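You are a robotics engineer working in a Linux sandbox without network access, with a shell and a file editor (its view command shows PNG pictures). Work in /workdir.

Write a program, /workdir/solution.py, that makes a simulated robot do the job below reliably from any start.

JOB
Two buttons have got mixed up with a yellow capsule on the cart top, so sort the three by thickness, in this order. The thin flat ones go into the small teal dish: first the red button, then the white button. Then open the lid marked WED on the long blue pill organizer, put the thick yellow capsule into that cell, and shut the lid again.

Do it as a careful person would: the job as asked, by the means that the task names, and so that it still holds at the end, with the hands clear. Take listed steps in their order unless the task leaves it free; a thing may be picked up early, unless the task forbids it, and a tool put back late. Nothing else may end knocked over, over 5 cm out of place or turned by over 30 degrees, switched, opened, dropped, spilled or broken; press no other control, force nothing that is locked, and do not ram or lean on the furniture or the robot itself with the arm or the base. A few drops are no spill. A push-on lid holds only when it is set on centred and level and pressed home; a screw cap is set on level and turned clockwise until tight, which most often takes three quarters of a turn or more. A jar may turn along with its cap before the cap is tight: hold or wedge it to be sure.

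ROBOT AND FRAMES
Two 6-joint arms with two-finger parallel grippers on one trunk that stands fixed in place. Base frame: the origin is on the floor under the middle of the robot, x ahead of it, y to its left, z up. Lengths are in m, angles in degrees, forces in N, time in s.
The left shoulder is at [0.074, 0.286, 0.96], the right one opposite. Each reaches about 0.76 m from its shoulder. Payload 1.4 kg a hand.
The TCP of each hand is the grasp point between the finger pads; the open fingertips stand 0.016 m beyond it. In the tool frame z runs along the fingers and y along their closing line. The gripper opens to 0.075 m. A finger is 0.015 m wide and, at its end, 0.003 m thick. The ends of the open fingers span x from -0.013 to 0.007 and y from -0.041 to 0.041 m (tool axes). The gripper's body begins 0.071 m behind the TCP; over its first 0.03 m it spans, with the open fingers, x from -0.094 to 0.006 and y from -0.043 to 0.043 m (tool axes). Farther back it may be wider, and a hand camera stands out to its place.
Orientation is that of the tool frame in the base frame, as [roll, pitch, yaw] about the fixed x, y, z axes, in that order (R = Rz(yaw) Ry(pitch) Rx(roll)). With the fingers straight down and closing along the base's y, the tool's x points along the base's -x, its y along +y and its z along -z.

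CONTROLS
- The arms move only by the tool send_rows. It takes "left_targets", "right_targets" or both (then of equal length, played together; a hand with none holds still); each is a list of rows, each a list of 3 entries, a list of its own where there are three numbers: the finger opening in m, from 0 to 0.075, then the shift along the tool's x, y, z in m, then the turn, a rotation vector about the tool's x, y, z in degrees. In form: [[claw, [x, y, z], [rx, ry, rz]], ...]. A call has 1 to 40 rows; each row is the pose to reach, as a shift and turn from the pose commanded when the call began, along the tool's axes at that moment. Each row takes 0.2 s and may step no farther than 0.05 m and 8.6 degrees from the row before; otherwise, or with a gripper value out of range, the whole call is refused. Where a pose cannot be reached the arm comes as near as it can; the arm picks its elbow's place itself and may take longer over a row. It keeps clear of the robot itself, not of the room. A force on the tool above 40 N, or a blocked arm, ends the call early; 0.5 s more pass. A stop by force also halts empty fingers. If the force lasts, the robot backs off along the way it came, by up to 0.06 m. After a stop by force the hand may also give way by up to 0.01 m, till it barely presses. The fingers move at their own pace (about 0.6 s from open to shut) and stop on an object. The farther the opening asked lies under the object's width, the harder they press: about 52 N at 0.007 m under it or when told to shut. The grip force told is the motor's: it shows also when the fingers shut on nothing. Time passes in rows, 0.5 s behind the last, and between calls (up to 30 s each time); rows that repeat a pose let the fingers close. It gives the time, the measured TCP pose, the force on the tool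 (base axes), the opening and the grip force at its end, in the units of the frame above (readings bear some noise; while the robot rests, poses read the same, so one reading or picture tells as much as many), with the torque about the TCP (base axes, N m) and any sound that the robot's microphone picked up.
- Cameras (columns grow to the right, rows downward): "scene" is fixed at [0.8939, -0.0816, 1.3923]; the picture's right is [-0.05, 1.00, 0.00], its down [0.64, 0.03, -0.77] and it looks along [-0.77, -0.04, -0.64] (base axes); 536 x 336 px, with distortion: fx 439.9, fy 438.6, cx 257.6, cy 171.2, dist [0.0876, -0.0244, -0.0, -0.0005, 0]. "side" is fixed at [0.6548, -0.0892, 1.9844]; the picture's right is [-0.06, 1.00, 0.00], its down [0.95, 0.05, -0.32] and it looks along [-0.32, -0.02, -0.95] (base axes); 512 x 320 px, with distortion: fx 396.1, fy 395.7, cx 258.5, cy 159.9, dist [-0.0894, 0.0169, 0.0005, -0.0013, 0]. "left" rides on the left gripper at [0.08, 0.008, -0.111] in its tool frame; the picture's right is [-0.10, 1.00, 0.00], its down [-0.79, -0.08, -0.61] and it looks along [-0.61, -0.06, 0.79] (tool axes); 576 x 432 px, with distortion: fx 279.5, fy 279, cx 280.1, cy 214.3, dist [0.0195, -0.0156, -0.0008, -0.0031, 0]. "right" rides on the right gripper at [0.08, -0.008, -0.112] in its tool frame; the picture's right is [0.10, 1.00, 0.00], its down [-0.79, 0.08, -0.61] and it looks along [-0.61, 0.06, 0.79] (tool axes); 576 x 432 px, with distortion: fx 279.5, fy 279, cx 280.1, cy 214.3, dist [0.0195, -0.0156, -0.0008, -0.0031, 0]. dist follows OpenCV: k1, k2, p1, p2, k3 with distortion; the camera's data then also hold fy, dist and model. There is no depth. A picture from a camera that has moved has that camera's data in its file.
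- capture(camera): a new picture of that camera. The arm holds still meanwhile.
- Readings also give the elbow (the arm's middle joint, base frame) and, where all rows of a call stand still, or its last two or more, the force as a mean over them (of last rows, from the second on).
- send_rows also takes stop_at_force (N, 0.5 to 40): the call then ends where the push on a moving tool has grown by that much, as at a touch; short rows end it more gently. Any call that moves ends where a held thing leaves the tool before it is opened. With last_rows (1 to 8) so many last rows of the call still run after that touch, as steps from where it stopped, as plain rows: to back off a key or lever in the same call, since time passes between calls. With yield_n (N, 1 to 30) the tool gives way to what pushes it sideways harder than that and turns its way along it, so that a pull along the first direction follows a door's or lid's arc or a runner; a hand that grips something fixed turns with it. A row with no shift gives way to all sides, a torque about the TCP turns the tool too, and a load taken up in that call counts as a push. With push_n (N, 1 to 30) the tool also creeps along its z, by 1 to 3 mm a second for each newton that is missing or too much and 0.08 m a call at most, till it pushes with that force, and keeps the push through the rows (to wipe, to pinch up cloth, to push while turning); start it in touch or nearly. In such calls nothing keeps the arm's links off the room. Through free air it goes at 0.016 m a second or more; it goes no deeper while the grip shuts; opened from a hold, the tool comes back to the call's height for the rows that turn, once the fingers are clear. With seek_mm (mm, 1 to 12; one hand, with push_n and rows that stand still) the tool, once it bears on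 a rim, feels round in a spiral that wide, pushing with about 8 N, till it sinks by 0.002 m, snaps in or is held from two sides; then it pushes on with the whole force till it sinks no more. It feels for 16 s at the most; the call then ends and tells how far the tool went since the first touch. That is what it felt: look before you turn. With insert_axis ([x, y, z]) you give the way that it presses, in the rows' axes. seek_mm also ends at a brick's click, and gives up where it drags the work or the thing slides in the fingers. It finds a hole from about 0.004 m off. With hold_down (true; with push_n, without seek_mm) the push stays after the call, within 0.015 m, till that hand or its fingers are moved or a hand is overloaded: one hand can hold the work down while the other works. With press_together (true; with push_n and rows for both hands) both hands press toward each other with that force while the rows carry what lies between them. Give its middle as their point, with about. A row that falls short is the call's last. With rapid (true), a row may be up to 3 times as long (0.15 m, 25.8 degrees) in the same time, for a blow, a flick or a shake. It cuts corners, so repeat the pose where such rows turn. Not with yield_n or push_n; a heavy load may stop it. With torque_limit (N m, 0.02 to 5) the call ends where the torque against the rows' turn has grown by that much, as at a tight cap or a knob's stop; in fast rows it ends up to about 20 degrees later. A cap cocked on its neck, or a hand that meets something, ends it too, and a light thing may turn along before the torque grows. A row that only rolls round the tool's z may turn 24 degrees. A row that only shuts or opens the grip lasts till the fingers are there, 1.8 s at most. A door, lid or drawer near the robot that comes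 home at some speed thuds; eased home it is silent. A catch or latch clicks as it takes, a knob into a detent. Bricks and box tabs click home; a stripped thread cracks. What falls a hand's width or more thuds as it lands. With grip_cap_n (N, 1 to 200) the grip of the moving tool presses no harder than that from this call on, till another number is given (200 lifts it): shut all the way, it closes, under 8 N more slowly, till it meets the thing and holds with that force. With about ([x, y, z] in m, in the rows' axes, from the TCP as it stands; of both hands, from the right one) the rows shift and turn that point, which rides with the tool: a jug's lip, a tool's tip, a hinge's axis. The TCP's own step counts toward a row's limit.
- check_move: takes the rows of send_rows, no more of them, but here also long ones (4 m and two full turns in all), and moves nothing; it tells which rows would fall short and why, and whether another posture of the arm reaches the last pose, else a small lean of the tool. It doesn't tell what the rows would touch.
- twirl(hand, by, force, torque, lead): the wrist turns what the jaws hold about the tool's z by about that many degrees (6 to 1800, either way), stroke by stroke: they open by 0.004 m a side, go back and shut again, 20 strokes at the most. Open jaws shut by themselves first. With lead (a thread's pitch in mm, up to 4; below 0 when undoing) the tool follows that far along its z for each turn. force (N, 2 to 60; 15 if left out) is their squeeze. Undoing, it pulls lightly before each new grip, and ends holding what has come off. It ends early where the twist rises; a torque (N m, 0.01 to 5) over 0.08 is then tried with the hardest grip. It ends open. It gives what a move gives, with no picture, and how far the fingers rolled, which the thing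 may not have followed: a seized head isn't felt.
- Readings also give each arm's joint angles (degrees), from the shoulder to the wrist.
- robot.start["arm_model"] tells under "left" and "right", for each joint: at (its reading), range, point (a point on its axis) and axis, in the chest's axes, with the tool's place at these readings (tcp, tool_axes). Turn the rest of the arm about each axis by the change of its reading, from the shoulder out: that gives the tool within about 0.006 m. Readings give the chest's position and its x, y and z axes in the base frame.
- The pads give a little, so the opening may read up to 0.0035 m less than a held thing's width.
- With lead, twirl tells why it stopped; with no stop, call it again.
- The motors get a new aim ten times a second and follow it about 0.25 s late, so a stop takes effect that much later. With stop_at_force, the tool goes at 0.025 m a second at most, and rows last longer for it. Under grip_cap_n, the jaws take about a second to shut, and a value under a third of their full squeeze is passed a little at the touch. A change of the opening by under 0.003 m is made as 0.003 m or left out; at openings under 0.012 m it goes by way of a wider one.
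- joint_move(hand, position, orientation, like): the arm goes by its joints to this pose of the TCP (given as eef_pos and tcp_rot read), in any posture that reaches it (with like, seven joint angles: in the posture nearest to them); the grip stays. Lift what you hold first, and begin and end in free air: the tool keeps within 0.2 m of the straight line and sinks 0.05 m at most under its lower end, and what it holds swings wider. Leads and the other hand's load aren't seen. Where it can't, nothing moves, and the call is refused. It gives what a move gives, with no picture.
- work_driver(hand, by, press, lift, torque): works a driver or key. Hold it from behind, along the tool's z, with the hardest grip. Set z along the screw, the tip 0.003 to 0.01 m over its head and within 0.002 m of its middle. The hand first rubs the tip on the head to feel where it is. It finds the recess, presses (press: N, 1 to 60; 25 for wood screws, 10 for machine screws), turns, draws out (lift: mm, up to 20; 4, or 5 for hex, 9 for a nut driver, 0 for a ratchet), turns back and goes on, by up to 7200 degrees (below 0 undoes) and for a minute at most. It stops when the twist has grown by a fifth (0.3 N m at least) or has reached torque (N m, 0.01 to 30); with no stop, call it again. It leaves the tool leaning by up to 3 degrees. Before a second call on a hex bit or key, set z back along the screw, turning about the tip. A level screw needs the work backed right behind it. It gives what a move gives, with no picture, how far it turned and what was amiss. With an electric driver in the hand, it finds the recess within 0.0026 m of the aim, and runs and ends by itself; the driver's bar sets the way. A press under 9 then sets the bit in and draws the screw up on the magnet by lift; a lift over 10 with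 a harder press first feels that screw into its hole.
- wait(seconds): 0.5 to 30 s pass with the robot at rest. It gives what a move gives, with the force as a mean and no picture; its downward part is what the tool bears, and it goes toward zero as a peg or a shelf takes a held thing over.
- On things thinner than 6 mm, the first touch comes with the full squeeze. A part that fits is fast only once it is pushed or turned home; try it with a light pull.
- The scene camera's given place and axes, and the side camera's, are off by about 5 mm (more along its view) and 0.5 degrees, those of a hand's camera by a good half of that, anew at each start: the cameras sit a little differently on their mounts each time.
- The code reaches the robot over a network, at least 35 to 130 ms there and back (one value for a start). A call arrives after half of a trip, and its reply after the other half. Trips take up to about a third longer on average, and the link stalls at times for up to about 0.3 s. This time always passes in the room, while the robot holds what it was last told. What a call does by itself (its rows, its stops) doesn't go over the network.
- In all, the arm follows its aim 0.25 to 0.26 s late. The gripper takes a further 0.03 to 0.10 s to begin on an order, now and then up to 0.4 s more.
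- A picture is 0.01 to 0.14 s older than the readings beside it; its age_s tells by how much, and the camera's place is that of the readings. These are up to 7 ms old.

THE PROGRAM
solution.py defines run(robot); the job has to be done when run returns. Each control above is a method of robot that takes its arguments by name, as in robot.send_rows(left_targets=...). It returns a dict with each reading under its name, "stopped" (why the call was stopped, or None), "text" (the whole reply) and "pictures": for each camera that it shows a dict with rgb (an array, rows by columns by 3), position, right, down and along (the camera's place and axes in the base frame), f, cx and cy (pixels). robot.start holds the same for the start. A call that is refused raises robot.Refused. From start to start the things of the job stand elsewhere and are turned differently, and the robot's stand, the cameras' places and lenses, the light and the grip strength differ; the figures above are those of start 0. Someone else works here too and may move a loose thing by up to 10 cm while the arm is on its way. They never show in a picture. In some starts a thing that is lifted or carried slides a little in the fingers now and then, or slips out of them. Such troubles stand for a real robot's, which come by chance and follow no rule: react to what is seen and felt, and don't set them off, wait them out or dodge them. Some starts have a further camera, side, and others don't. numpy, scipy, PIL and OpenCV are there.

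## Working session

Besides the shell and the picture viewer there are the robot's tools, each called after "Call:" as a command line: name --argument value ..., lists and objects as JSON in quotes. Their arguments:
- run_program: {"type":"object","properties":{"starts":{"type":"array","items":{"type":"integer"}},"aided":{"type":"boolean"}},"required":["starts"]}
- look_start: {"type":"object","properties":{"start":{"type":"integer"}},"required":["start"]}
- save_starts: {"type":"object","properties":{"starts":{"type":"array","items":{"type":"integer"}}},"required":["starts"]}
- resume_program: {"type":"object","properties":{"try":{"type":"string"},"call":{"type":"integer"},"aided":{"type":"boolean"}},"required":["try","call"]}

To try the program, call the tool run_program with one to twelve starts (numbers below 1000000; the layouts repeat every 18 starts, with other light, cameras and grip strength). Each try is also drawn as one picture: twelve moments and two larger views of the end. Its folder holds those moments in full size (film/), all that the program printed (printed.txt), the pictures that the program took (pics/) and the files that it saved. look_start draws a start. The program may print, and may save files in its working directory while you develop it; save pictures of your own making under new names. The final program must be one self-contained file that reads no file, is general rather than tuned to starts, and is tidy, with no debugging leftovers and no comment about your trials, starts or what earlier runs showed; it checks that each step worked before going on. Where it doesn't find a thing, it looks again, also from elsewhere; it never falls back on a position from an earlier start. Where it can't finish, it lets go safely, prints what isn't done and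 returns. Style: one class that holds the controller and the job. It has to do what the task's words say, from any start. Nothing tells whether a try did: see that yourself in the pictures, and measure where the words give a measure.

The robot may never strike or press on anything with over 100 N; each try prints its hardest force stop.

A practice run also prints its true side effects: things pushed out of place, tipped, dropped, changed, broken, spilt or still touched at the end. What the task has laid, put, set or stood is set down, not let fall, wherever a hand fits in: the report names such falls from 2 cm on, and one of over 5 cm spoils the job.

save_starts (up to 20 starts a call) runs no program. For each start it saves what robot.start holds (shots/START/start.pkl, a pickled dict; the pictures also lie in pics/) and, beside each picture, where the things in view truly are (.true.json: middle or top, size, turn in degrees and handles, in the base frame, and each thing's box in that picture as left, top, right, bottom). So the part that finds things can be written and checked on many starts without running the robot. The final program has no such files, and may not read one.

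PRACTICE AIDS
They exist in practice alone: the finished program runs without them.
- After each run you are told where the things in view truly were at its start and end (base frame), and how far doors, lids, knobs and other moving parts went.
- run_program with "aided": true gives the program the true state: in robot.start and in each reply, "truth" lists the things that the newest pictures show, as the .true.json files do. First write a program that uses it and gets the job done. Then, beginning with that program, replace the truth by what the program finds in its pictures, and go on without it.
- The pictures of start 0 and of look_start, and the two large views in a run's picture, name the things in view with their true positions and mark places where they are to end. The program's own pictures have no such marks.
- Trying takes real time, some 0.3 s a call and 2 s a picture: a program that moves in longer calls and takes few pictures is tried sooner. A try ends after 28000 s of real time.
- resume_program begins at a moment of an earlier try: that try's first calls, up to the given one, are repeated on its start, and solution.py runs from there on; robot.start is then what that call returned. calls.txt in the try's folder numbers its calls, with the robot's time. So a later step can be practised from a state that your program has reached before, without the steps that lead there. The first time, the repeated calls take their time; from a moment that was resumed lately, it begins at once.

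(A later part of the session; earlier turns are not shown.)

Call:
run_program --starts '[1,3,6,9]' --aided true

```text
start 1: the program crashed; ended at 100 s after 42 calls; force stops 0; side effects: coat button is still touched; picture: runs/012_start1/film.png
truly, at the start (base frame, m): coat button middle [0.393, 0.035, 0.802], turned 26.0 degrees; pill dish middle [0.548, -0.111, 0.81], turned 45.0 degrees; coat button middle [0.356, -0.113, 0.802], turned -94.0 degrees; morning pill organizer wednesday lid middle [0.465, 0.106, 0.826], turned to -0.0 degrees (shut 0.0, open 110.0); fish oil capsule middle [0.385, 0.109, 0.805], turned -159.0 degrees; morning pill organizer wednesday cell top [0.47, 0.106, 0.804], turned -90.0 degrees; microwave power dial middle [0.383, 0.37, 1.04], turned to 180.0 degrees (shut 0.0, open 180.0); microwave timer middle [0.383, 0.37, 0.93], turned to 0.0 degrees (shut 0.0, open 200.0); morning pill organizer monday lid middle [0.465, 0.177, 0.826], turned to -0.0 degrees (shut 0.0, open 110.0); morning pill organizer sunday lid middle [0.465, 0.213, 0.826], turned to -0.0 degrees (shut 0.0, open 110.0); morning pill organizer tuesday lid middle [0.465, 0.142, 0.826], turned to -0.0 degrees (shut 0.0, open 110.0); morning pill organizer thursday lid middle [0.465, 0.07, 0.826], turned to -0.0 degrees (shut 0.0, open 110.0); morning pill organizer middle [0.47, 0.106, 0.812], turned -90.0 degrees; morning pill organizer saturday lid middle [0.465, -0.001, 0.826], turned to -0.0 degrees (shut 0.0, open 110.0); morning pill organizer friday lid middle [0.465, 0.034, 0.826], turned to -0.0 degrees (shut 0.0, open 110.0); cart leaf bracket middle [0.339, 0.384, 0.733], turned to 0.0 degrees (shut 0.0, open 90.0)
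truly, at the end (base frame, m): coat button middle [0.525, -0.113, 0.845], turned 25.0 degrees; pill dish middle [0.535, -0.115, 0.81], turned 44.0 degrees; coat button middle [0.356, -0.113, 0.802], turned -94.0 degrees; morning pill organizer wednesday lid middle [0.465, 0.106, 0.826], turned to -0.0 degrees (shut 0.0, open 110.0); fish oil capsule middle [0.385, 0.109, 0.805], turned -159.0 degrees; morning pill organizer wednesday cell top [0.47, 0.106, 0.804], turned -90.0 degrees; morning pill organizer saturday lid middle [0.465, -0.001, 0.826], turned to -0.0 degrees (shut 0.0, open 110.0); microwave timer middle [0.383, 0.37, 0.93], turned to 0.0 degrees (shut 0.0, open 200.0); morning pill organizer friday lid middle [0.465, 0.034, 0.826], turned to -0.0 degrees (shut 0.0, open 110.0); microwave power dial middle [0.383, 0.37, 1.04], turned to 180.0 degrees (shut 0.0, open 180.0); morning pill organizer thursday lid middle [0.465, 0.07, 0.826], turned to -0.0 degrees (shut 0.0, open 110.0); water bottle middle [0.75, -0.104, 0.906], turned 90.0 degrees; morning pill organizer middle [0.47, 0.106, 0.812], turned -90.0 degrees; morning pill organizer sunday lid middle [0.465, 0.213, 0.826], turned to -0.0 degrees (shut 0.0, open 110.0); cart leaf bracket middle [0.339, 0.384, 0.733], turned to 0.0 degrees (shut 0.0, open 90.0); morning pill organizer tuesday lid middle [0.465, 0.142, 0.826], turned to -0.0 degrees (shut 0.0, open 110.0)
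truly, parts that move: morning pill organizer wednesday lid turns from 0 (shut) to 110 (open) degrees: -0 at the start, -0 to -0 on the way, -0 at the end; microwave power dial turns from 0 (shut) to 180 (open) degrees: 180 at the start, 180 to 180 on the way, 180 at the end; microwave timer turns from 0 (shut) to 200 (open) degrees: 0 at the start, 0 to 0 on the way, 0 at the end; morning pill organizer monday lid turns from 0 (shut) to 110 (open) degrees: -0 at the start, -0 to -0 on the way, -0 at the end; morning pill organizer sunday lid turns from 0 (shut) to 110 (open) degrees: -0 at the start, -0 to -0 on the way, -0 at the end; morning pill organizer tuesday lid turns from 0 (shut) to 110 (open) degrees: -0 at the start, -0 to -0 on the way, -0 at the end; morning pill organizer thursday lid turns from 0 (shut) to 110 (open) degrees: -0 at the start, -0 to -0 on the way, -0 at the end; morning pill organizer saturday lid turns from 0 (shut) to 110 (open) degrees: -0 at the start, -0 to -0 on the way, -0 at the end
ght {'gap': 0.034, 'offset': array([-0.,  0.,  0.]), 'room': 0.008, 'merit': 7.876, 'left_over': 9.243}
#31 t=72.2 right tip to [ 539.5 -105.8   36. ] miss [1.8 1.2 6.2] 0.7deg F [2.9, 1.7, 0.8] 
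#32 look right err [-0.5  8.9  1.   2.1 -2.4 -0.7] A org[ 6.6 12.4] dis[ 0.5 -8. ]
   plan right {'gap': 0.034, 'offset': array([-0., -0.,  0.]), 'room': 0.008, 'merit': 5.832, 'left_over': 6.255}
#33 t=77.4 right tip to [ 540.6 -110.5   36. ] miss [-1.2 -1.6 -4.2] 0.6deg F [-2.5, 0.1, 0.7] 
#34 look right err [-0.2  8.3 -3.1  2.2 -2.7 -0.7] A org[ 6.8 11.6] dis[-0.2 -5.7]
   plan right {'gap': 0.034, 'offset': array([-0.,  0.,  0.]), 'room': 0.006, 'merit': 3.76, 'left_over': 29.025}
#35 t=82.9 right tip to [ 539.6 -105.1   36. ] miss [-3.  -0.4 -6.3] 0.9deg F [6.0, 1.9, 0.5] 
#36 look right err [ 1.1  9.   0.1  2.1 -3.1 -1.1] A org[ 6.3 11.3] dis[-0.7 -5.8]
   plan right {'gap': 0.034, 'offset': array([-0., -0.,  0.]), 'room': 0.008, 'merit': 5.158, 'left_over': 5.581}
#37 t=88.3 right tip to [ 539.2 -109.4   36. ] miss [-1.2 -0.  -4.5] 0.7deg F [5.2, 2.2, 0.3] 
#38 look right err [-0.3 10.1 -5.1  0.5 -3.4 -1.2] A org[6.2 7.7] dis[ 1.1 -0.9]
   plan right {'gap': 0.034, 'offset': array([-0.,  0.,  0.]), 'room': 0.006, 'merit': 3.76, 'left_over': 28.396}
#39 t=94.5 right tip to [ 540.3 -104.1   36. ] miss [-4.8 -3.8 -7. ] 1.2deg F [-2.8, -1.3, -2.6] 
#40 look right err [ 1.   9.9 -0.5  2.2 -3.4 -1.2] A org[ 6.3 12.8] dis[-1.  -5.3]
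   plan right {'gap': 0.034, 'offset': array([-0.,  0.,  0.]), 'room': 0.008, 'merit': 7.876, 'left_over': 15.477}
#41 t=99.7 right tip to [ 525.2 -107.5   36. ] miss [ 6.5  1.3 12.1] 2.7deg F [-6.5, -2.9, -0.3] 
#42 look right err [ 1.   9.6 -1.3  2.5 -3.1 -1. ] A org[ 6.3 12.8] dis[-1.  -4.9]
KEYS ['text', 'time_s', 'stopped', 'truth', 'taken', 'pictures'] calls 42 cpu 15
Traceback (most recent call last):
  File "solution.py", line 1156, in run
    try: job(c)
         ~~~^^^
  File "solution.py", line 1161, in job
    c.sort_button(RED)
    ~~~~~~~~~~~~~^^^^^
  File "solution.py", line 988, in sort_button
    self.put_in_dish(name, grasp)
    ~~~~~~~~~~~~~~~~^^^^^^^^^^^^^
  File "solution.py", line 978, in put_in_dish
    raise RuntimeError("the dish is nowhere to be seen")
RuntimeError: the dish is nowhere to be seen

start 3: the program ran to its end; ended at 258 s after 109 calls; force stops 0; side effects: none; picture: runs/012_start3/film.png
truly, at the start (base frame, m): coat button middle [0.396, -0.053, 0.802], turned 56.0 degrees; pill dish middle [0.516, -0.195, 0.81], turned 124.0 degrees; coat button middle [0.39, -0.109, 0.802], turned 119.0 degrees; morning pill organizer wednesday lid middle [0.495, 0.02, 0.826], turned to -0.0 degrees (shut 0.0, open 110.0); fish oil capsule middle [0.437, 0.009, 0.805], turned 26.0 degrees; morning pill organizer wednesday cell top [0.5, 0.02, 0.804], turned -90.0 degrees; microwave timer middle [0.383, 0.32, 0.93], turned to 0.0 degrees (shut 0.0, open 200.0); morning pill organizer saturday lid middle [0.495, -0.087, 0.826], turned to -0.0 degrees (shut 0.0, open 110.0); morning pill organizer friday lid middle [0.495, -0.052, 0.826], turned to -0.0 degrees (shut 0.0, open 110.0); morning pill organizer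 monday lid middle [0.495, 0.091, 0.826], turned to -0.0 degrees (shut 0.0, open 110.0); morning pill organizer sunday lid middle [0.495, 0.127, 0.826], turned to -0.0 degrees (shut 0.0, open 110.0); morning pill organizer tuesday lid middle [0.495, 0.056, 0.826], turned to -0.0 degrees (shut 0.0, open 110.0); morning pill organizer thursday lid middle [0.495, -0.016, 0.826], turned to -0.0 degrees (shut 0.0, open 110.0); morning pill organizer middle [0.5, 0.02, 0.812], turned -90.0 degrees; cart leaf bracket middle [0.339, 0.334, 0.733], turned to 0.0 degrees (shut 0.0, open 90.0)
truly, at the end (base frame, m): coat button middle [0.501, -0.198, 0.807], turned 57.0 degrees; pill dish middle [0.517, -0.199, 0.81], turned 125.0 degrees; coat button middle [0.532, -0.199, 0.807], turned 118.0 degrees; morning pill organizer wednesday lid middle [0.518, 0.022, 0.855], turned to 67.3 degrees (shut 0.0, open 110.0); fish oil capsule middle [0.437, 0.009, 0.805], turned 26.0 degrees; morning pill organizer wednesday cell top [0.504, 0.022, 0.804], turned -90.0 degrees; morning pill organizer thursday lid middle [0.499, -0.013, 0.826], turned to -0.0 degrees (shut 0.0, open 110.0); morning pill organizer tuesday lid middle [0.499, 0.058, 0.826], turned to -0.0 degrees (shut 0.0, open 110.0); morning pill organizer friday lid middle [0.499, -0.049, 0.826], turned to -0.0 degrees (shut 0.0, open 110.0); morning pill organizer middle [0.504, 0.022, 0.812], turned -90.0 degrees; morning pill organizer monday lid middle [0.499, 0.094, 0.826], turned to -0.0 degrees (shut 0.0, open 110.0); morning pill organizer saturday lid middle [0.499, -0.085, 0.826], turned to -0.0 degrees (shut 0.0, open 110.0); morning pill organizer sunday lid middle [0.499, 0.129, 0.826], turned to -0.0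 degrees (shut 0.0, open 110.0); microwave cord middle [0.75, 0.164, 0.812]; cart leaf bracket middle [0.339, 0.334, 0.733], turned to 0.0 degrees (shut 0.0, open 90.0); water bottle middle [0.78, -0.19, 0.906], turned 90.0 degrees
truly, parts that move: morning pill organizer wednesday lid turns from 0 (shut) to 110 (open) degrees: -0 at the start, -0 to 67.5 on the way, 67.3 at the end; microwave timer turns from 0 (shut) to 200 (open) degrees: 0 at the start, 0 to 0 on the way, 0 at the end; morning pill organizer saturday lid turns from 0 (shut) to 110 (open) degrees: -0 at the start, -0 to -0 on the way, -0 at the end; morning pill organizer friday lid turns from 0 (shut) to 110 (open) degrees: -0 at the start, -0 to -0 on the way, -0 at the end; morning pill organizer monday lid turns from 0 (shut) to 110 (open) degrees: -0 at the start, -0 to -0 on the way, -0 at the end; morning pill organizer sunday lid turns from 0 (shut) to 110 (open) degrees: -0 at the start, -0 to -0 on the way, -0 at the end; morning pill organizer tuesday lid turns from 0 (shut) to 110 (open) degrees: -0 at the start, -0 to -0 on the way, -0 at the end; morning pill organizer thursday lid turns from 0 (shut) to 110 (open) degrees: -0 at the start, -0 to -0 on the way, -0 at the end
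  43.1] org [([0.501, 0.022, 0.812], -90.0, 0)] lid [-0.0] 
#90 bear left [0.7 0.  3.5] F [-3.3, 1.3, -2.9] tip [-17.3  -9.6  46.2] org [([0.501, 0.022, 0.812], -90.0, 0)] lid [0.0] 
#91 bear left [1. 0. 5.] F [-2.5, 0.9, -4.0] tip [-16.7  -9.7  46.7] org [([0.501, 0.022, 0.812], -90.0, 0)] lid [0.1] 
#92 bear left [1.3 0.  6.5] F [-2.9, 0.3, -7.1] tip [-16.6  -9.4  47.4] org [([0.501, 0.022, 0.812], -90.0, 0)] lid [0.1] 
#93 bear right [ -0.  -0. -19.] F [-1.8, -1.6, 21.0] tip [-20.1 -41.6  27.6] org [([0.501, 0.022, 0.812], -90.0, 0)] lid [0.1] 
#94 bear left [1.6 0.  8. ] F [-1.9, 0.4, -9.8] tip [-16.   -9.1  47.9] org [([0.501, 0.022, 0.812], -90.0, 0)] lid [0.2] 
#95 bear left [1.9 0.  9.5] F [-1.0, -0.4, -9.9] tip [-15.6  -8.7  48.2] org [([0.501, 0.022, 0.812], -90.0, 0)] lid [0.2] 
#96 bear right [ -0.  -0. -24.] F [-1.6, -2.2, 26.2] tip [-22.4 -43.3  23.5] org [([0.501, 0.022, 0.812], -90.0, 0)] lid [0.2] 
#97 bear left [ 2.2  0.  11. ] F [-1.6, 0.1, -11.7] tip [-14.8  -8.3  49.8] org [([0.502, 0.022, 0.812], -90.0, 0)] lid [1.4] 
#98 bear left [ 2.5  0.  12.5] F [0.6, -1.0, 0.5] tip [ 16.  -13.8 138.1] org [([0.504, 0.022, 0.812], -90.0, 0)] lid [67.5] 
   RELEASE at 12.5
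True org [([0.504, 0.022, 0.812], -90.0, 0)] lid [67.5] 
#99 look left err [-11.    2.7  10.2   0.5  -1.4  -2.7] A org[  1.7 -16.2]
#100 look scene err [ 0.7 -0.8  1.1  0.  -0.3 -0.1] A org[-0.7 -0. ] dis[ 3.8 -0.4]
org [([0.504, 0.022, 0.812], -90.0, 0)] lid [67.4] 
#102 t=229.3 left tip to [466.    9.  152.7] miss [-0.6  0.4 -3.4] 0.7deg F [3.2, -2.0, -0.6] 
org [([0.504, 0.022, 0.812], -90.0, 0)] lid [67.4] 
#103 bear right [-0. -0. -5.] F [0.0, -0.8, 9.3] tip [-17.4 -39.9  31.9] org [([0.504, 0.022, 0.812], -90.0, 0)] lid [67.4] 
#104 t=237.4 right tip to [485.9 -37.9  81.9] miss [ 0.6  1.1 -1.3] 0.2deg F [0.1, 0.9, -2.0] 
org [([0.504, 0.022, 0.812], -90.0, 0)] lid [67.3] 
#105 t=244.8 right tip to [ 260. -280.  150.] miss [-0.3  0.3  0.7] 0.9deg F [2.0, 0.1, 1.0] 
   plan left {'gap': 0.05, 'room': 0.099, 'merit': 12.0, 'left_over': 6.907}
#107 t=257.1 left tip to [433.3  21.1 120. ] miss [-0.5 -1.8  2.6] 0.7deg F [-6.1, 2.2, -2.3] 
#108 look left err [-6.9 -1.2  1.2 -1.7 -1.2 -2.5] A org[-2.7  3.2] dis[ 4.2 -1.9] red[ 5.2 -3.5] whi[ 5.7 -3.9] cap[-0.3 -1.2]
#109 look scene err [-0.8 -0.2  1.5  0.2 -0.3 -0.1] A org[-2.1  2.9] dis[ 3.8 -1.5]
org [([0.504, 0.022, 0.812], -90.0, 0)] lid [67.3] 
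KEYS ['text', 'taken', 'time_s', 'truth', 'pictures', 'stopped'] calls 109 cpu 22

start 6: the program ran to its end; ended at 316 s after 130 calls; force stops 0; side effects: pill box was pushed out of place; picture: runs/012_start6/film.png
truly, at the start (base frame, m): coat button middle [0.419, 0.125, 0.802], turned 87.0 degrees; pill dish middle [0.422, -0.028, 0.81], turned -53.0 degrees; coat button middle [0.412, 0.085, 0.802], turned -154.0 degrees; morning pill organizer wednesday lid middle [0.465, 0.197, 0.826], turned to -0.0 degrees (shut 0.0, open 110.0); fish oil capsule middle [0.375, 0.273, 0.805], turned -150.0 degrees; morning pill organizer wednesday cell top [0.47, 0.197, 0.804], turned -90.0 degrees; microwave power dial middle [0.383, 0.42, 1.04], turned to 180.0 degrees (shut 0.0, open 180.0); microwave timer middle [0.383, 0.42, 0.93], turned to 0.0 degrees (shut 0.0, open 200.0); morning pill organizer monday lid middle [0.465, 0.268, 0.826], turned to -0.0 degrees (shut 0.0, open 110.0); morning pill organizer sunday lid middle [0.465, 0.304, 0.826], turned to -0.0 degrees (shut 0.0, open 110.0); morning pill organizer tuesday lid middle [0.465, 0.233, 0.826], turned to -0.0 degrees (shut 0.0, open 110.0); morning pill organizer thursday lid middle [0.465, 0.161, 0.826], turned to -0.0 degrees (shut 0.0, open 110.0); morning pill organizer middle [0.47, 0.197, 0.812], turned -90.0 degrees; morning pill organizer friday lid middle [0.465, 0.125, 0.826], turned to -0.0 degrees (shut 0.0, open 110.0); morning pill organizer saturday lid middle [0.465, 0.09, 0.826], turned to -0.0 degrees (shut 0.0, open 110.0); cart leaf bracket middle [0.339, 0.434, 0.733], turned to 0.0 degrees (shut 0.0, open 90.0)
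truly, at the end (base frame, m): coat button middle [0.437, -0.029, 0.807], turned 87.0 degrees; pill dish middle [0.422, -0.029, 0.81], turned -53.0 degrees; coat button middle [0.403, -0.03, 0.807], turned -153.0 degrees; morning pill organizer wednesday lid middle [0.535, 0.171, 0.826], turned to -0.0 degrees (shut 0.0, open 110.0); fish oil capsule middle [0.375, 0.273, 0.805], turned -150.0 degrees; morning pill organizer wednesday cell top [0.539, 0.169, 0.804], turned -120.0 degrees; morning pill organizer thursday lid middle [0.517, 0.14, 0.826], turned to -0.0 degrees (shut 0.0, open 110.0); morning pill organizer friday lid middle [0.499, 0.109, 0.826], turned to -0.0 degrees (shut 0.0, open 110.0); morning pill organizer middle [0.539, 0.169, 0.812], turned -120.0 degrees; morning pill organizer tuesday lid middle [0.552, 0.202, 0.826], turned to -0.0 degrees (shut 0.0, open 110.0); morning pill organizer saturday lid middle [0.481, 0.078, 0.826], turned to -0.0 degrees (shut 0.0, open 110.0); morning pill organizer monday lid middle [0.57, 0.233, 0.826], turned to -0.0 degrees (shut 0.0, open 110.0); morning pill organizer sunday lid middle [0.588, 0.264, 0.826], turned to -0.0 degrees (shut 0.0, open 110.0); cart leaf bracket middle [0.339, 0.434, 0.733], turned to 0.0 degrees (shut 0.0, open 90.0); microwave cord middle [0.75, 0.264, 0.812]; cart drop leaf middle [0.315, 0.4, 0.539], turned to -0.0 degrees (shut 0.0, open 90.0)
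truly, parts that move: morning pill organizer wednesday lid turns from 0 (shut) to 110 (open) degrees: -0 at the start, -0 to 0.2 on the way, -0 at the end; microwave power dial turns from 0 (shut) to 180 (open) degrees: 180 at the start, 180 to 180 on the way, 180 at the end; microwave timer turns from 0 (shut) to 200 (open) degrees: 0 at the start, 0 to 0 on the way, 0 at the end; morning pill organizer monday lid turns from 0 (shut) to 110 (open) degrees: -0 at the start, -0 to -0 on the way, -0 at the end; morning pill organizer sunday lid turns from 0 (shut) to 110 (open) degrees: -0 at the start, -0 to -0 on the way, -0 at the end; morning pill organizer tuesday lid turns from 0 (shut) to 110 (open) degrees: -0 at the start, -0 to -0 on the way, -0 at the end; morning pill organizer thursday lid turns from 0 (shut) to 110 (open) degrees: -0 at the start, -0 to -0 on the way, -0 at the end; morning pill organizer friday lid turns from 0 (shut) to 110 (open) degrees: -0 at the start, -0 to -0 on the way, -0 at the end
as blocked (hand on something outside); the commanded pose is now the measured one']
#114 bear right [ -0.  -0. -36.] F [-1.5, -0.6, 2.2] tip [  1.2 -38.5  30.5] org [([0.501, 0.199, 0.812], -100.0, 0)] lid [-0.0] 
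   #115 | None ['stops so far: 4']
#115 bear left [ 4.3  0.1 21.5] F [-4.2, 0.7, 3.3] tip [ 14.1 -17.8  41.1] org [([0.506, 0.198, 0.812], -101.0, 0)] lid [-0.0] 
   #116 | None ['stops so far: 4']
#116 bear left [ 4.6  0.1 23. ] F [-3.1, 1.7, -0.3] tip [ 21.9 -21.5  41.9] org [([0.514, 0.193, 0.812], -103.0, 0)] lid [-0.0] 
   #117 | None ['stops so far: 4']
#117 bear left [ 4.9  0.1 24.5] F [-2.7, 2.0, 1.3] tip [ 32.3 -24.8  43.6] org [([0.527, 0.186, 0.812], -109.0, 1)] lid [-0.0] 
   #118 | None ['stops so far: 4']
#118 bear left [ 5.2  0.2 26. ] F [0.0, 1.2, 0.0] tip [ 56.1 -33.4  67.1] org [([0.548, 0.17, 0.822], -121.0, 25)] lid [-0.0] 
   RELEASE at 26.0
True org [([0.548, 0.17, 0.822], -121.0, 25)] lid [-0.0] 
#119 look left err [-7.2  4.  -0.6 -2.  -1.4  1.4] 
#120 look scene err [ 1.6 -0.9  4.5  0.3  0.1  0.1] A org[-10.1   8.8] dis[ 3.7 -4.3]
   #121 | None ['stops so far: 4']
org [([0.548, 0.17, 0.822], -121.0, 25)] lid [-0.0] 
   #122 | None ['stops so far: 4']
#122 t=286.0 left tip to [473.7 167.2  77.1] miss [-31.9   9.2 -54.9] 12.0deg F [6.2, -0.1, 2.0] 
org [([0.538, 0.17, 0.812], -121.0, 0)] lid [-0.0] 
   #123 | None ['stops so far: 4']
#123 bear right [-0. -0. -5.] F [-5.4, -4.6, 2.3] tip [-81.6 -43.6   4.1] org [([0.539, 0.169, 0.812], -120.0, 0)] lid [-0.0] 
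   #124 | None ['stops so far: 4']
#124 t=291.7 right tip to [456.3 115.2  54.1] miss [ -5.3 -11.6 -11.8] 4.1deg F [1.4, 1.6, -1.3] 
org [([0.539, 0.169, 0.812], -120.0, 0)] lid [-0.0] 
   #125 | None ['stops so far: 4']
   #126 | None ['stops so far: 4']
#126 t=301.8 right tip to [ 260. -280.  150.] miss [-0.3 -1.8 18.3] 3.0deg F [2.3, 0.0, 1.3] 
   plan left {'gap': 0.05, 'room': 0.096, 'merit': 12.0, 'left_over': 16.753}
   #127 | None ['stops so far: 4']
   #128 | None ['stops so far: 4']
#128 t=314.7 left tip to [475.2 204.7 120. ] miss [ -48.7   -6.6 -110.3] 23.9deg F [-5.0, -1.3, 2.8] 
#129 look left err [-5.   4.4 -5.6 -1.2 -1.6  1.8] A org[-4.7  6.4] cap[2.  0.9]
#130 look scene err [ 0.8  0.7  0.3  0.2  0.1 -0.1] A org[-5.1  5. ] dis[-0.4 -0.2]
org [([0.539, 0.169, 0.812], -120.0, 0)] lid [-0.0] 
KEYS ['stopped in row 9 (right hand)', 'pictures', 'stopped', 'stopped in row 40 (right hand)', 'text', 'time_s', 'stops so far', 'truth', 'taken'] calls 130 cpu 23

start 9: the program ran to its end; ended at 276 s after 118 calls; force stops 0; side effects: none; picture: runs/012_start9/film.png
truly, at the start (base frame, m): coat button middle [0.369, 0.093, 0.802], turned -37.0 degrees; pill dish middle [0.458, -0.117, 0.81], turned 81.0 degrees; coat button middle [0.364, -0.086, 0.802], turned -10.0 degrees; morning pill organizer wednesday lid middle [0.421, 0.12, 0.826], turned to -0.0 degrees (shut 0.0, open 110.0); fish oil capsule middle [0.359, 0.178, 0.805], turned -10.0 degrees; morning pill organizer wednesday cell top [0.426, 0.12, 0.804], turned -90.0 degrees; morning pill organizer monday lid middle [0.421, 0.191, 0.826], turned to -0.0 degrees (shut 0.0, open 110.0); morning pill organizer tuesday lid middle [0.421, 0.156, 0.826], turned to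 -0.0 degrees (shut 0.0, open 110.0); morning pill organizer sunday lid middle [0.421, 0.227, 0.826], turned to -0.0 degrees (shut 0.0, open 110.0); morning pill organizer saturday lid middle [0.421, 0.013, 0.826], turned to -0.0 degrees (shut 0.0, open 110.0); morning pill organizer thursday lid middle [0.421, 0.084, 0.826], turned to -0.0 degrees (shut 0.0, open 110.0); morning pill organizer middle [0.426, 0.12, 0.812], turned -90.0 degrees; morning pill organizer friday lid middle [0.421, 0.048, 0.826], turned to -0.0 degrees (shut 0.0, open 110.0); microwave timer middle [0.383, 0.42, 0.93], turned to 0.0 degrees (shut 0.0, open 200.0); cart leaf bracket middle [0.339, 0.434, 0.733], turned to 0.0 degrees (shut 0.0, open 90.0); lid middle [0.706, -0.09, 1.01], turned 90.0 degrees
truly, at the end (base frame, m): coat button middle [0.475, -0.115, 0.807], turned -37.0 degrees; pill dish middle [0.458, -0.115, 0.81], turned 80.0 degrees; coat button middle [0.439, -0.116, 0.807], turned -10.0 degrees; morning pill organizer wednesday lid middle [0.459, 0.109, 0.826], turned to -0.0 degrees (shut 0.0, open 110.0); fish oil capsule middle [0.359, 0.178, 0.805], turned -10.0 degrees; morning pill organizer wednesday cell top [0.463, 0.108, 0.804], turned -102.0 degrees; morning pill organizer tuesday lid middle [0.466, 0.144, 0.826], turned to -0.0 degrees (shut 0.0, open 110.0); morning pill organizer thursday lid middle [0.451, 0.074, 0.826], turned to -0.0 degrees (shut 0.0, open 110.0); morning pill organizer middle [0.463, 0.108, 0.812], turned -102.0 degrees; morning pill organizer monday lid middle [0.473, 0.179, 0.826], turned to -0.0 degrees (shut 0.0, open 110.0); morning pill organizer friday lid middle [0.444, 0.039, 0.826], turned to -0.0 degrees (shut 0.0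, open 110.0); morning pill organizer sunday lid middle [0.48, 0.214, 0.826], turned to -0.0 degrees (shut 0.0, open 110.0); morning pill organizer saturday lid middle [0.437, 0.004, 0.826], turned to -0.0 degrees (shut 0.0, open 110.0); microwave timer middle [0.383, 0.42, 0.93], turned to 0.0 degrees (shut 0.0, open 200.0); cart leaf bracket middle [0.339, 0.434, 0.733], turned to 0.0 degrees (shut 0.0, open 90.0); microwave cord middle [0.75, 0.264, 0.812]
truly, parts that move: morning pill organizer wednesday lid turns from 0 (shut) to 110 (open) degrees: -0 at the start, -0 to 0.2 on the way, -0 at the end; morning pill organizer monday lid turns from 0 (shut) to 110 (open) degrees: -0 at the start, -0 to -0 on the way, -0 at the end; morning pill organizer tuesday lid turns from 0 (shut) to 110 (open) degrees: -0 at the start, -0 to -0 on the way, -0 at the end; morning pill organizer sunday lid turns from 0 (shut) to 110 (open) degrees: -0 at the start, -0 to -0 on the way, -0 at the end; morning pill organizer saturday lid turns from 0 (shut) to 110 (open) degrees: -0 at the start, -0 to -0 on the way, -0 at the end; morning pill organizer thursday lid turns from 0 (shut) to 110 (open) degrees: -0 at the start, -0 to -0 on the way, -0 at the end; morning pill organizer friday lid turns from 0 (shut) to 110 (open) degrees: -0 at the start, -0 to -0 on the way, -0 at the end; microwave timer turns from 0 (shut) to 200 (open) degrees: 0 at the start, 0 to 0 on the way, 0 at the end
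far: 3', 'stopped in row 40 (right hand): the arm was blocked (hand on something outside); the commanded pose is now the measured one']
#103 bear right [ -0.  -0. -36.] F [-1.1, -1.4, 3.9] tip [  0.6 -36.2  30.4] org [([0.448, 0.124, 0.812], -96.0, 0)] lid [-0.0] 
   #104 | None ['stops so far: 3']
#104 bear left [ 4.3 -0.  21.5] F [-2.9, 2.0, 2.3] tip [  3.7 -11.7  40.5] org [([0.45, 0.123, 0.812], -96.0, 0)] lid [-0.0] 
   #105 | None ['stops so far: 3']
#105 bear left [ 4.6 -0.  23. ] F [-2.9, 2.6, 1.9] tip [  8.7 -14.5  42.3] org [([0.455, 0.122, 0.812], -98.0, 0)] lid [-0.0] 
   #106 | None ['stops so far: 3']
#106 bear left [ 4.9 -0.  24.5] F [-2.6, 2.8, 1.1] tip [ 13.3 -16.1  42.9] org [([0.461, 0.119, 0.812], -99.0, 0)] lid [-0.0] 
   #107 | None ['stops so far: 3']
#107 bear left [ 5.2 -0.  26. ] F [-3.0, 3.2, -1.1] tip [ 19.5 -18.2  43.7] org [([0.468, 0.115, 0.812], -102.0, 0)] lid [-0.0] 
False org [([0.468, 0.115, 0.812], -102.0, 0)] lid [-0.0] 
#108 look left err [  0.    8.1 -13.8   1.8   0.3   0.7] A org[-2.9  5.5]
#109 look scene err [-0.9  3.4  3.7 -0.6 -0.3  0.2] A org[0.6 3. ] dis[-0.5 -2.4]
   #110 | None ['stops so far: 3']
org [([0.468, 0.115, 0.812], -102.0, 0)] lid [-0.0] 
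   #111 | None ['stops so far: 3']
#111 t=252.1 left tip to [393.8 107.3  52.4] miss [-27.5  13.6 -36.1] 9.8deg F [6.7, -1.6, 3.3] 
org [([0.468, 0.115, 0.812], -102.0, 0)] lid [-0.0] 
   #112 | None ['stops so far: 3']
#112 bear right [-0. -0. -5.] F [2.2, 1.0, 10.1] tip [-34.1 -37.6  28.8] org [([0.468, 0.115, 0.812], -102.0, 0)] lid [-0.0] 
   #113 | None ['stops so far: 3']
#113 t=257.7 right tip to [434.5  60.4  78.8] miss [ -7.   -3.6 -13.1] 3.6deg F [-0.8, 0.5, -2.1] 
org [([0.463, 0.108, 0.812], -102.0, 0)] lid [-0.0] 
   #114 | None ['stops so far: 3']
#114 t=264.8 right tip to [ 260. -280.  150.] miss [-0.6 -1.  11.4] 3.1deg F [-0.3, 1.0, -2.3] 
   plan left {'gap': 0.05, 'room': 0.098, 'merit': 12.0, 'left_over': 24.659}
   #115 | None ['stops so far: 3']
   #116 | None ['stops so far: 3']
#116 t=274.8 left tip to [399.7 128.4 120. ] miss [-37.4  14.4 -94.8] 25.6deg F [-5.1, 2.3, -0.4] 
#117 look left err [  2.1   9.1 -12.8   2.    0.2   0.5] A cap[-7.  -8.4]
#118 look scene err [-0.6  5.1  4.6 -0.7 -0.4 -0. ] A org[3.7 5.2] dis[-2. -3.]
org [([0.463, 0.108, 0.812], -102.0, 0)] lid [-0.0] 
KEYS ['stopped in row 40 (right hand)', 'text', 'stopped', 'stopped in row 8 (right hand)', 'time_s', 'pictures', 'taken', 'stops so far', 'truth'] calls 118 cpu 22
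```

```bash
cd /workdir && ls && wc -l src/*.py && ls runs | tail -20
```

```text
build.sh
cal0.pkl
cmp.py
draw.py
exp
fit.py
m.py
mont.py
pics
rp.py
runs
shots
solution.py
src
start0
t.py
t2.py
t3.py
t4.py
tools_sum.py
tv.py
view
  250 src/a_head.py
   33 src/a_init.py
  332 src/b_vision.py
  124 src/c_motion.py
  106 src/d_plan.py
  113 src/dev.py
  200 src/e_job.py
 1158 total
002_start0
003_start0
006_start0
007_start0
008_start0
009_start0
010_start1
011_start1
012_start1
012_start3
012_start6
012_start9
```

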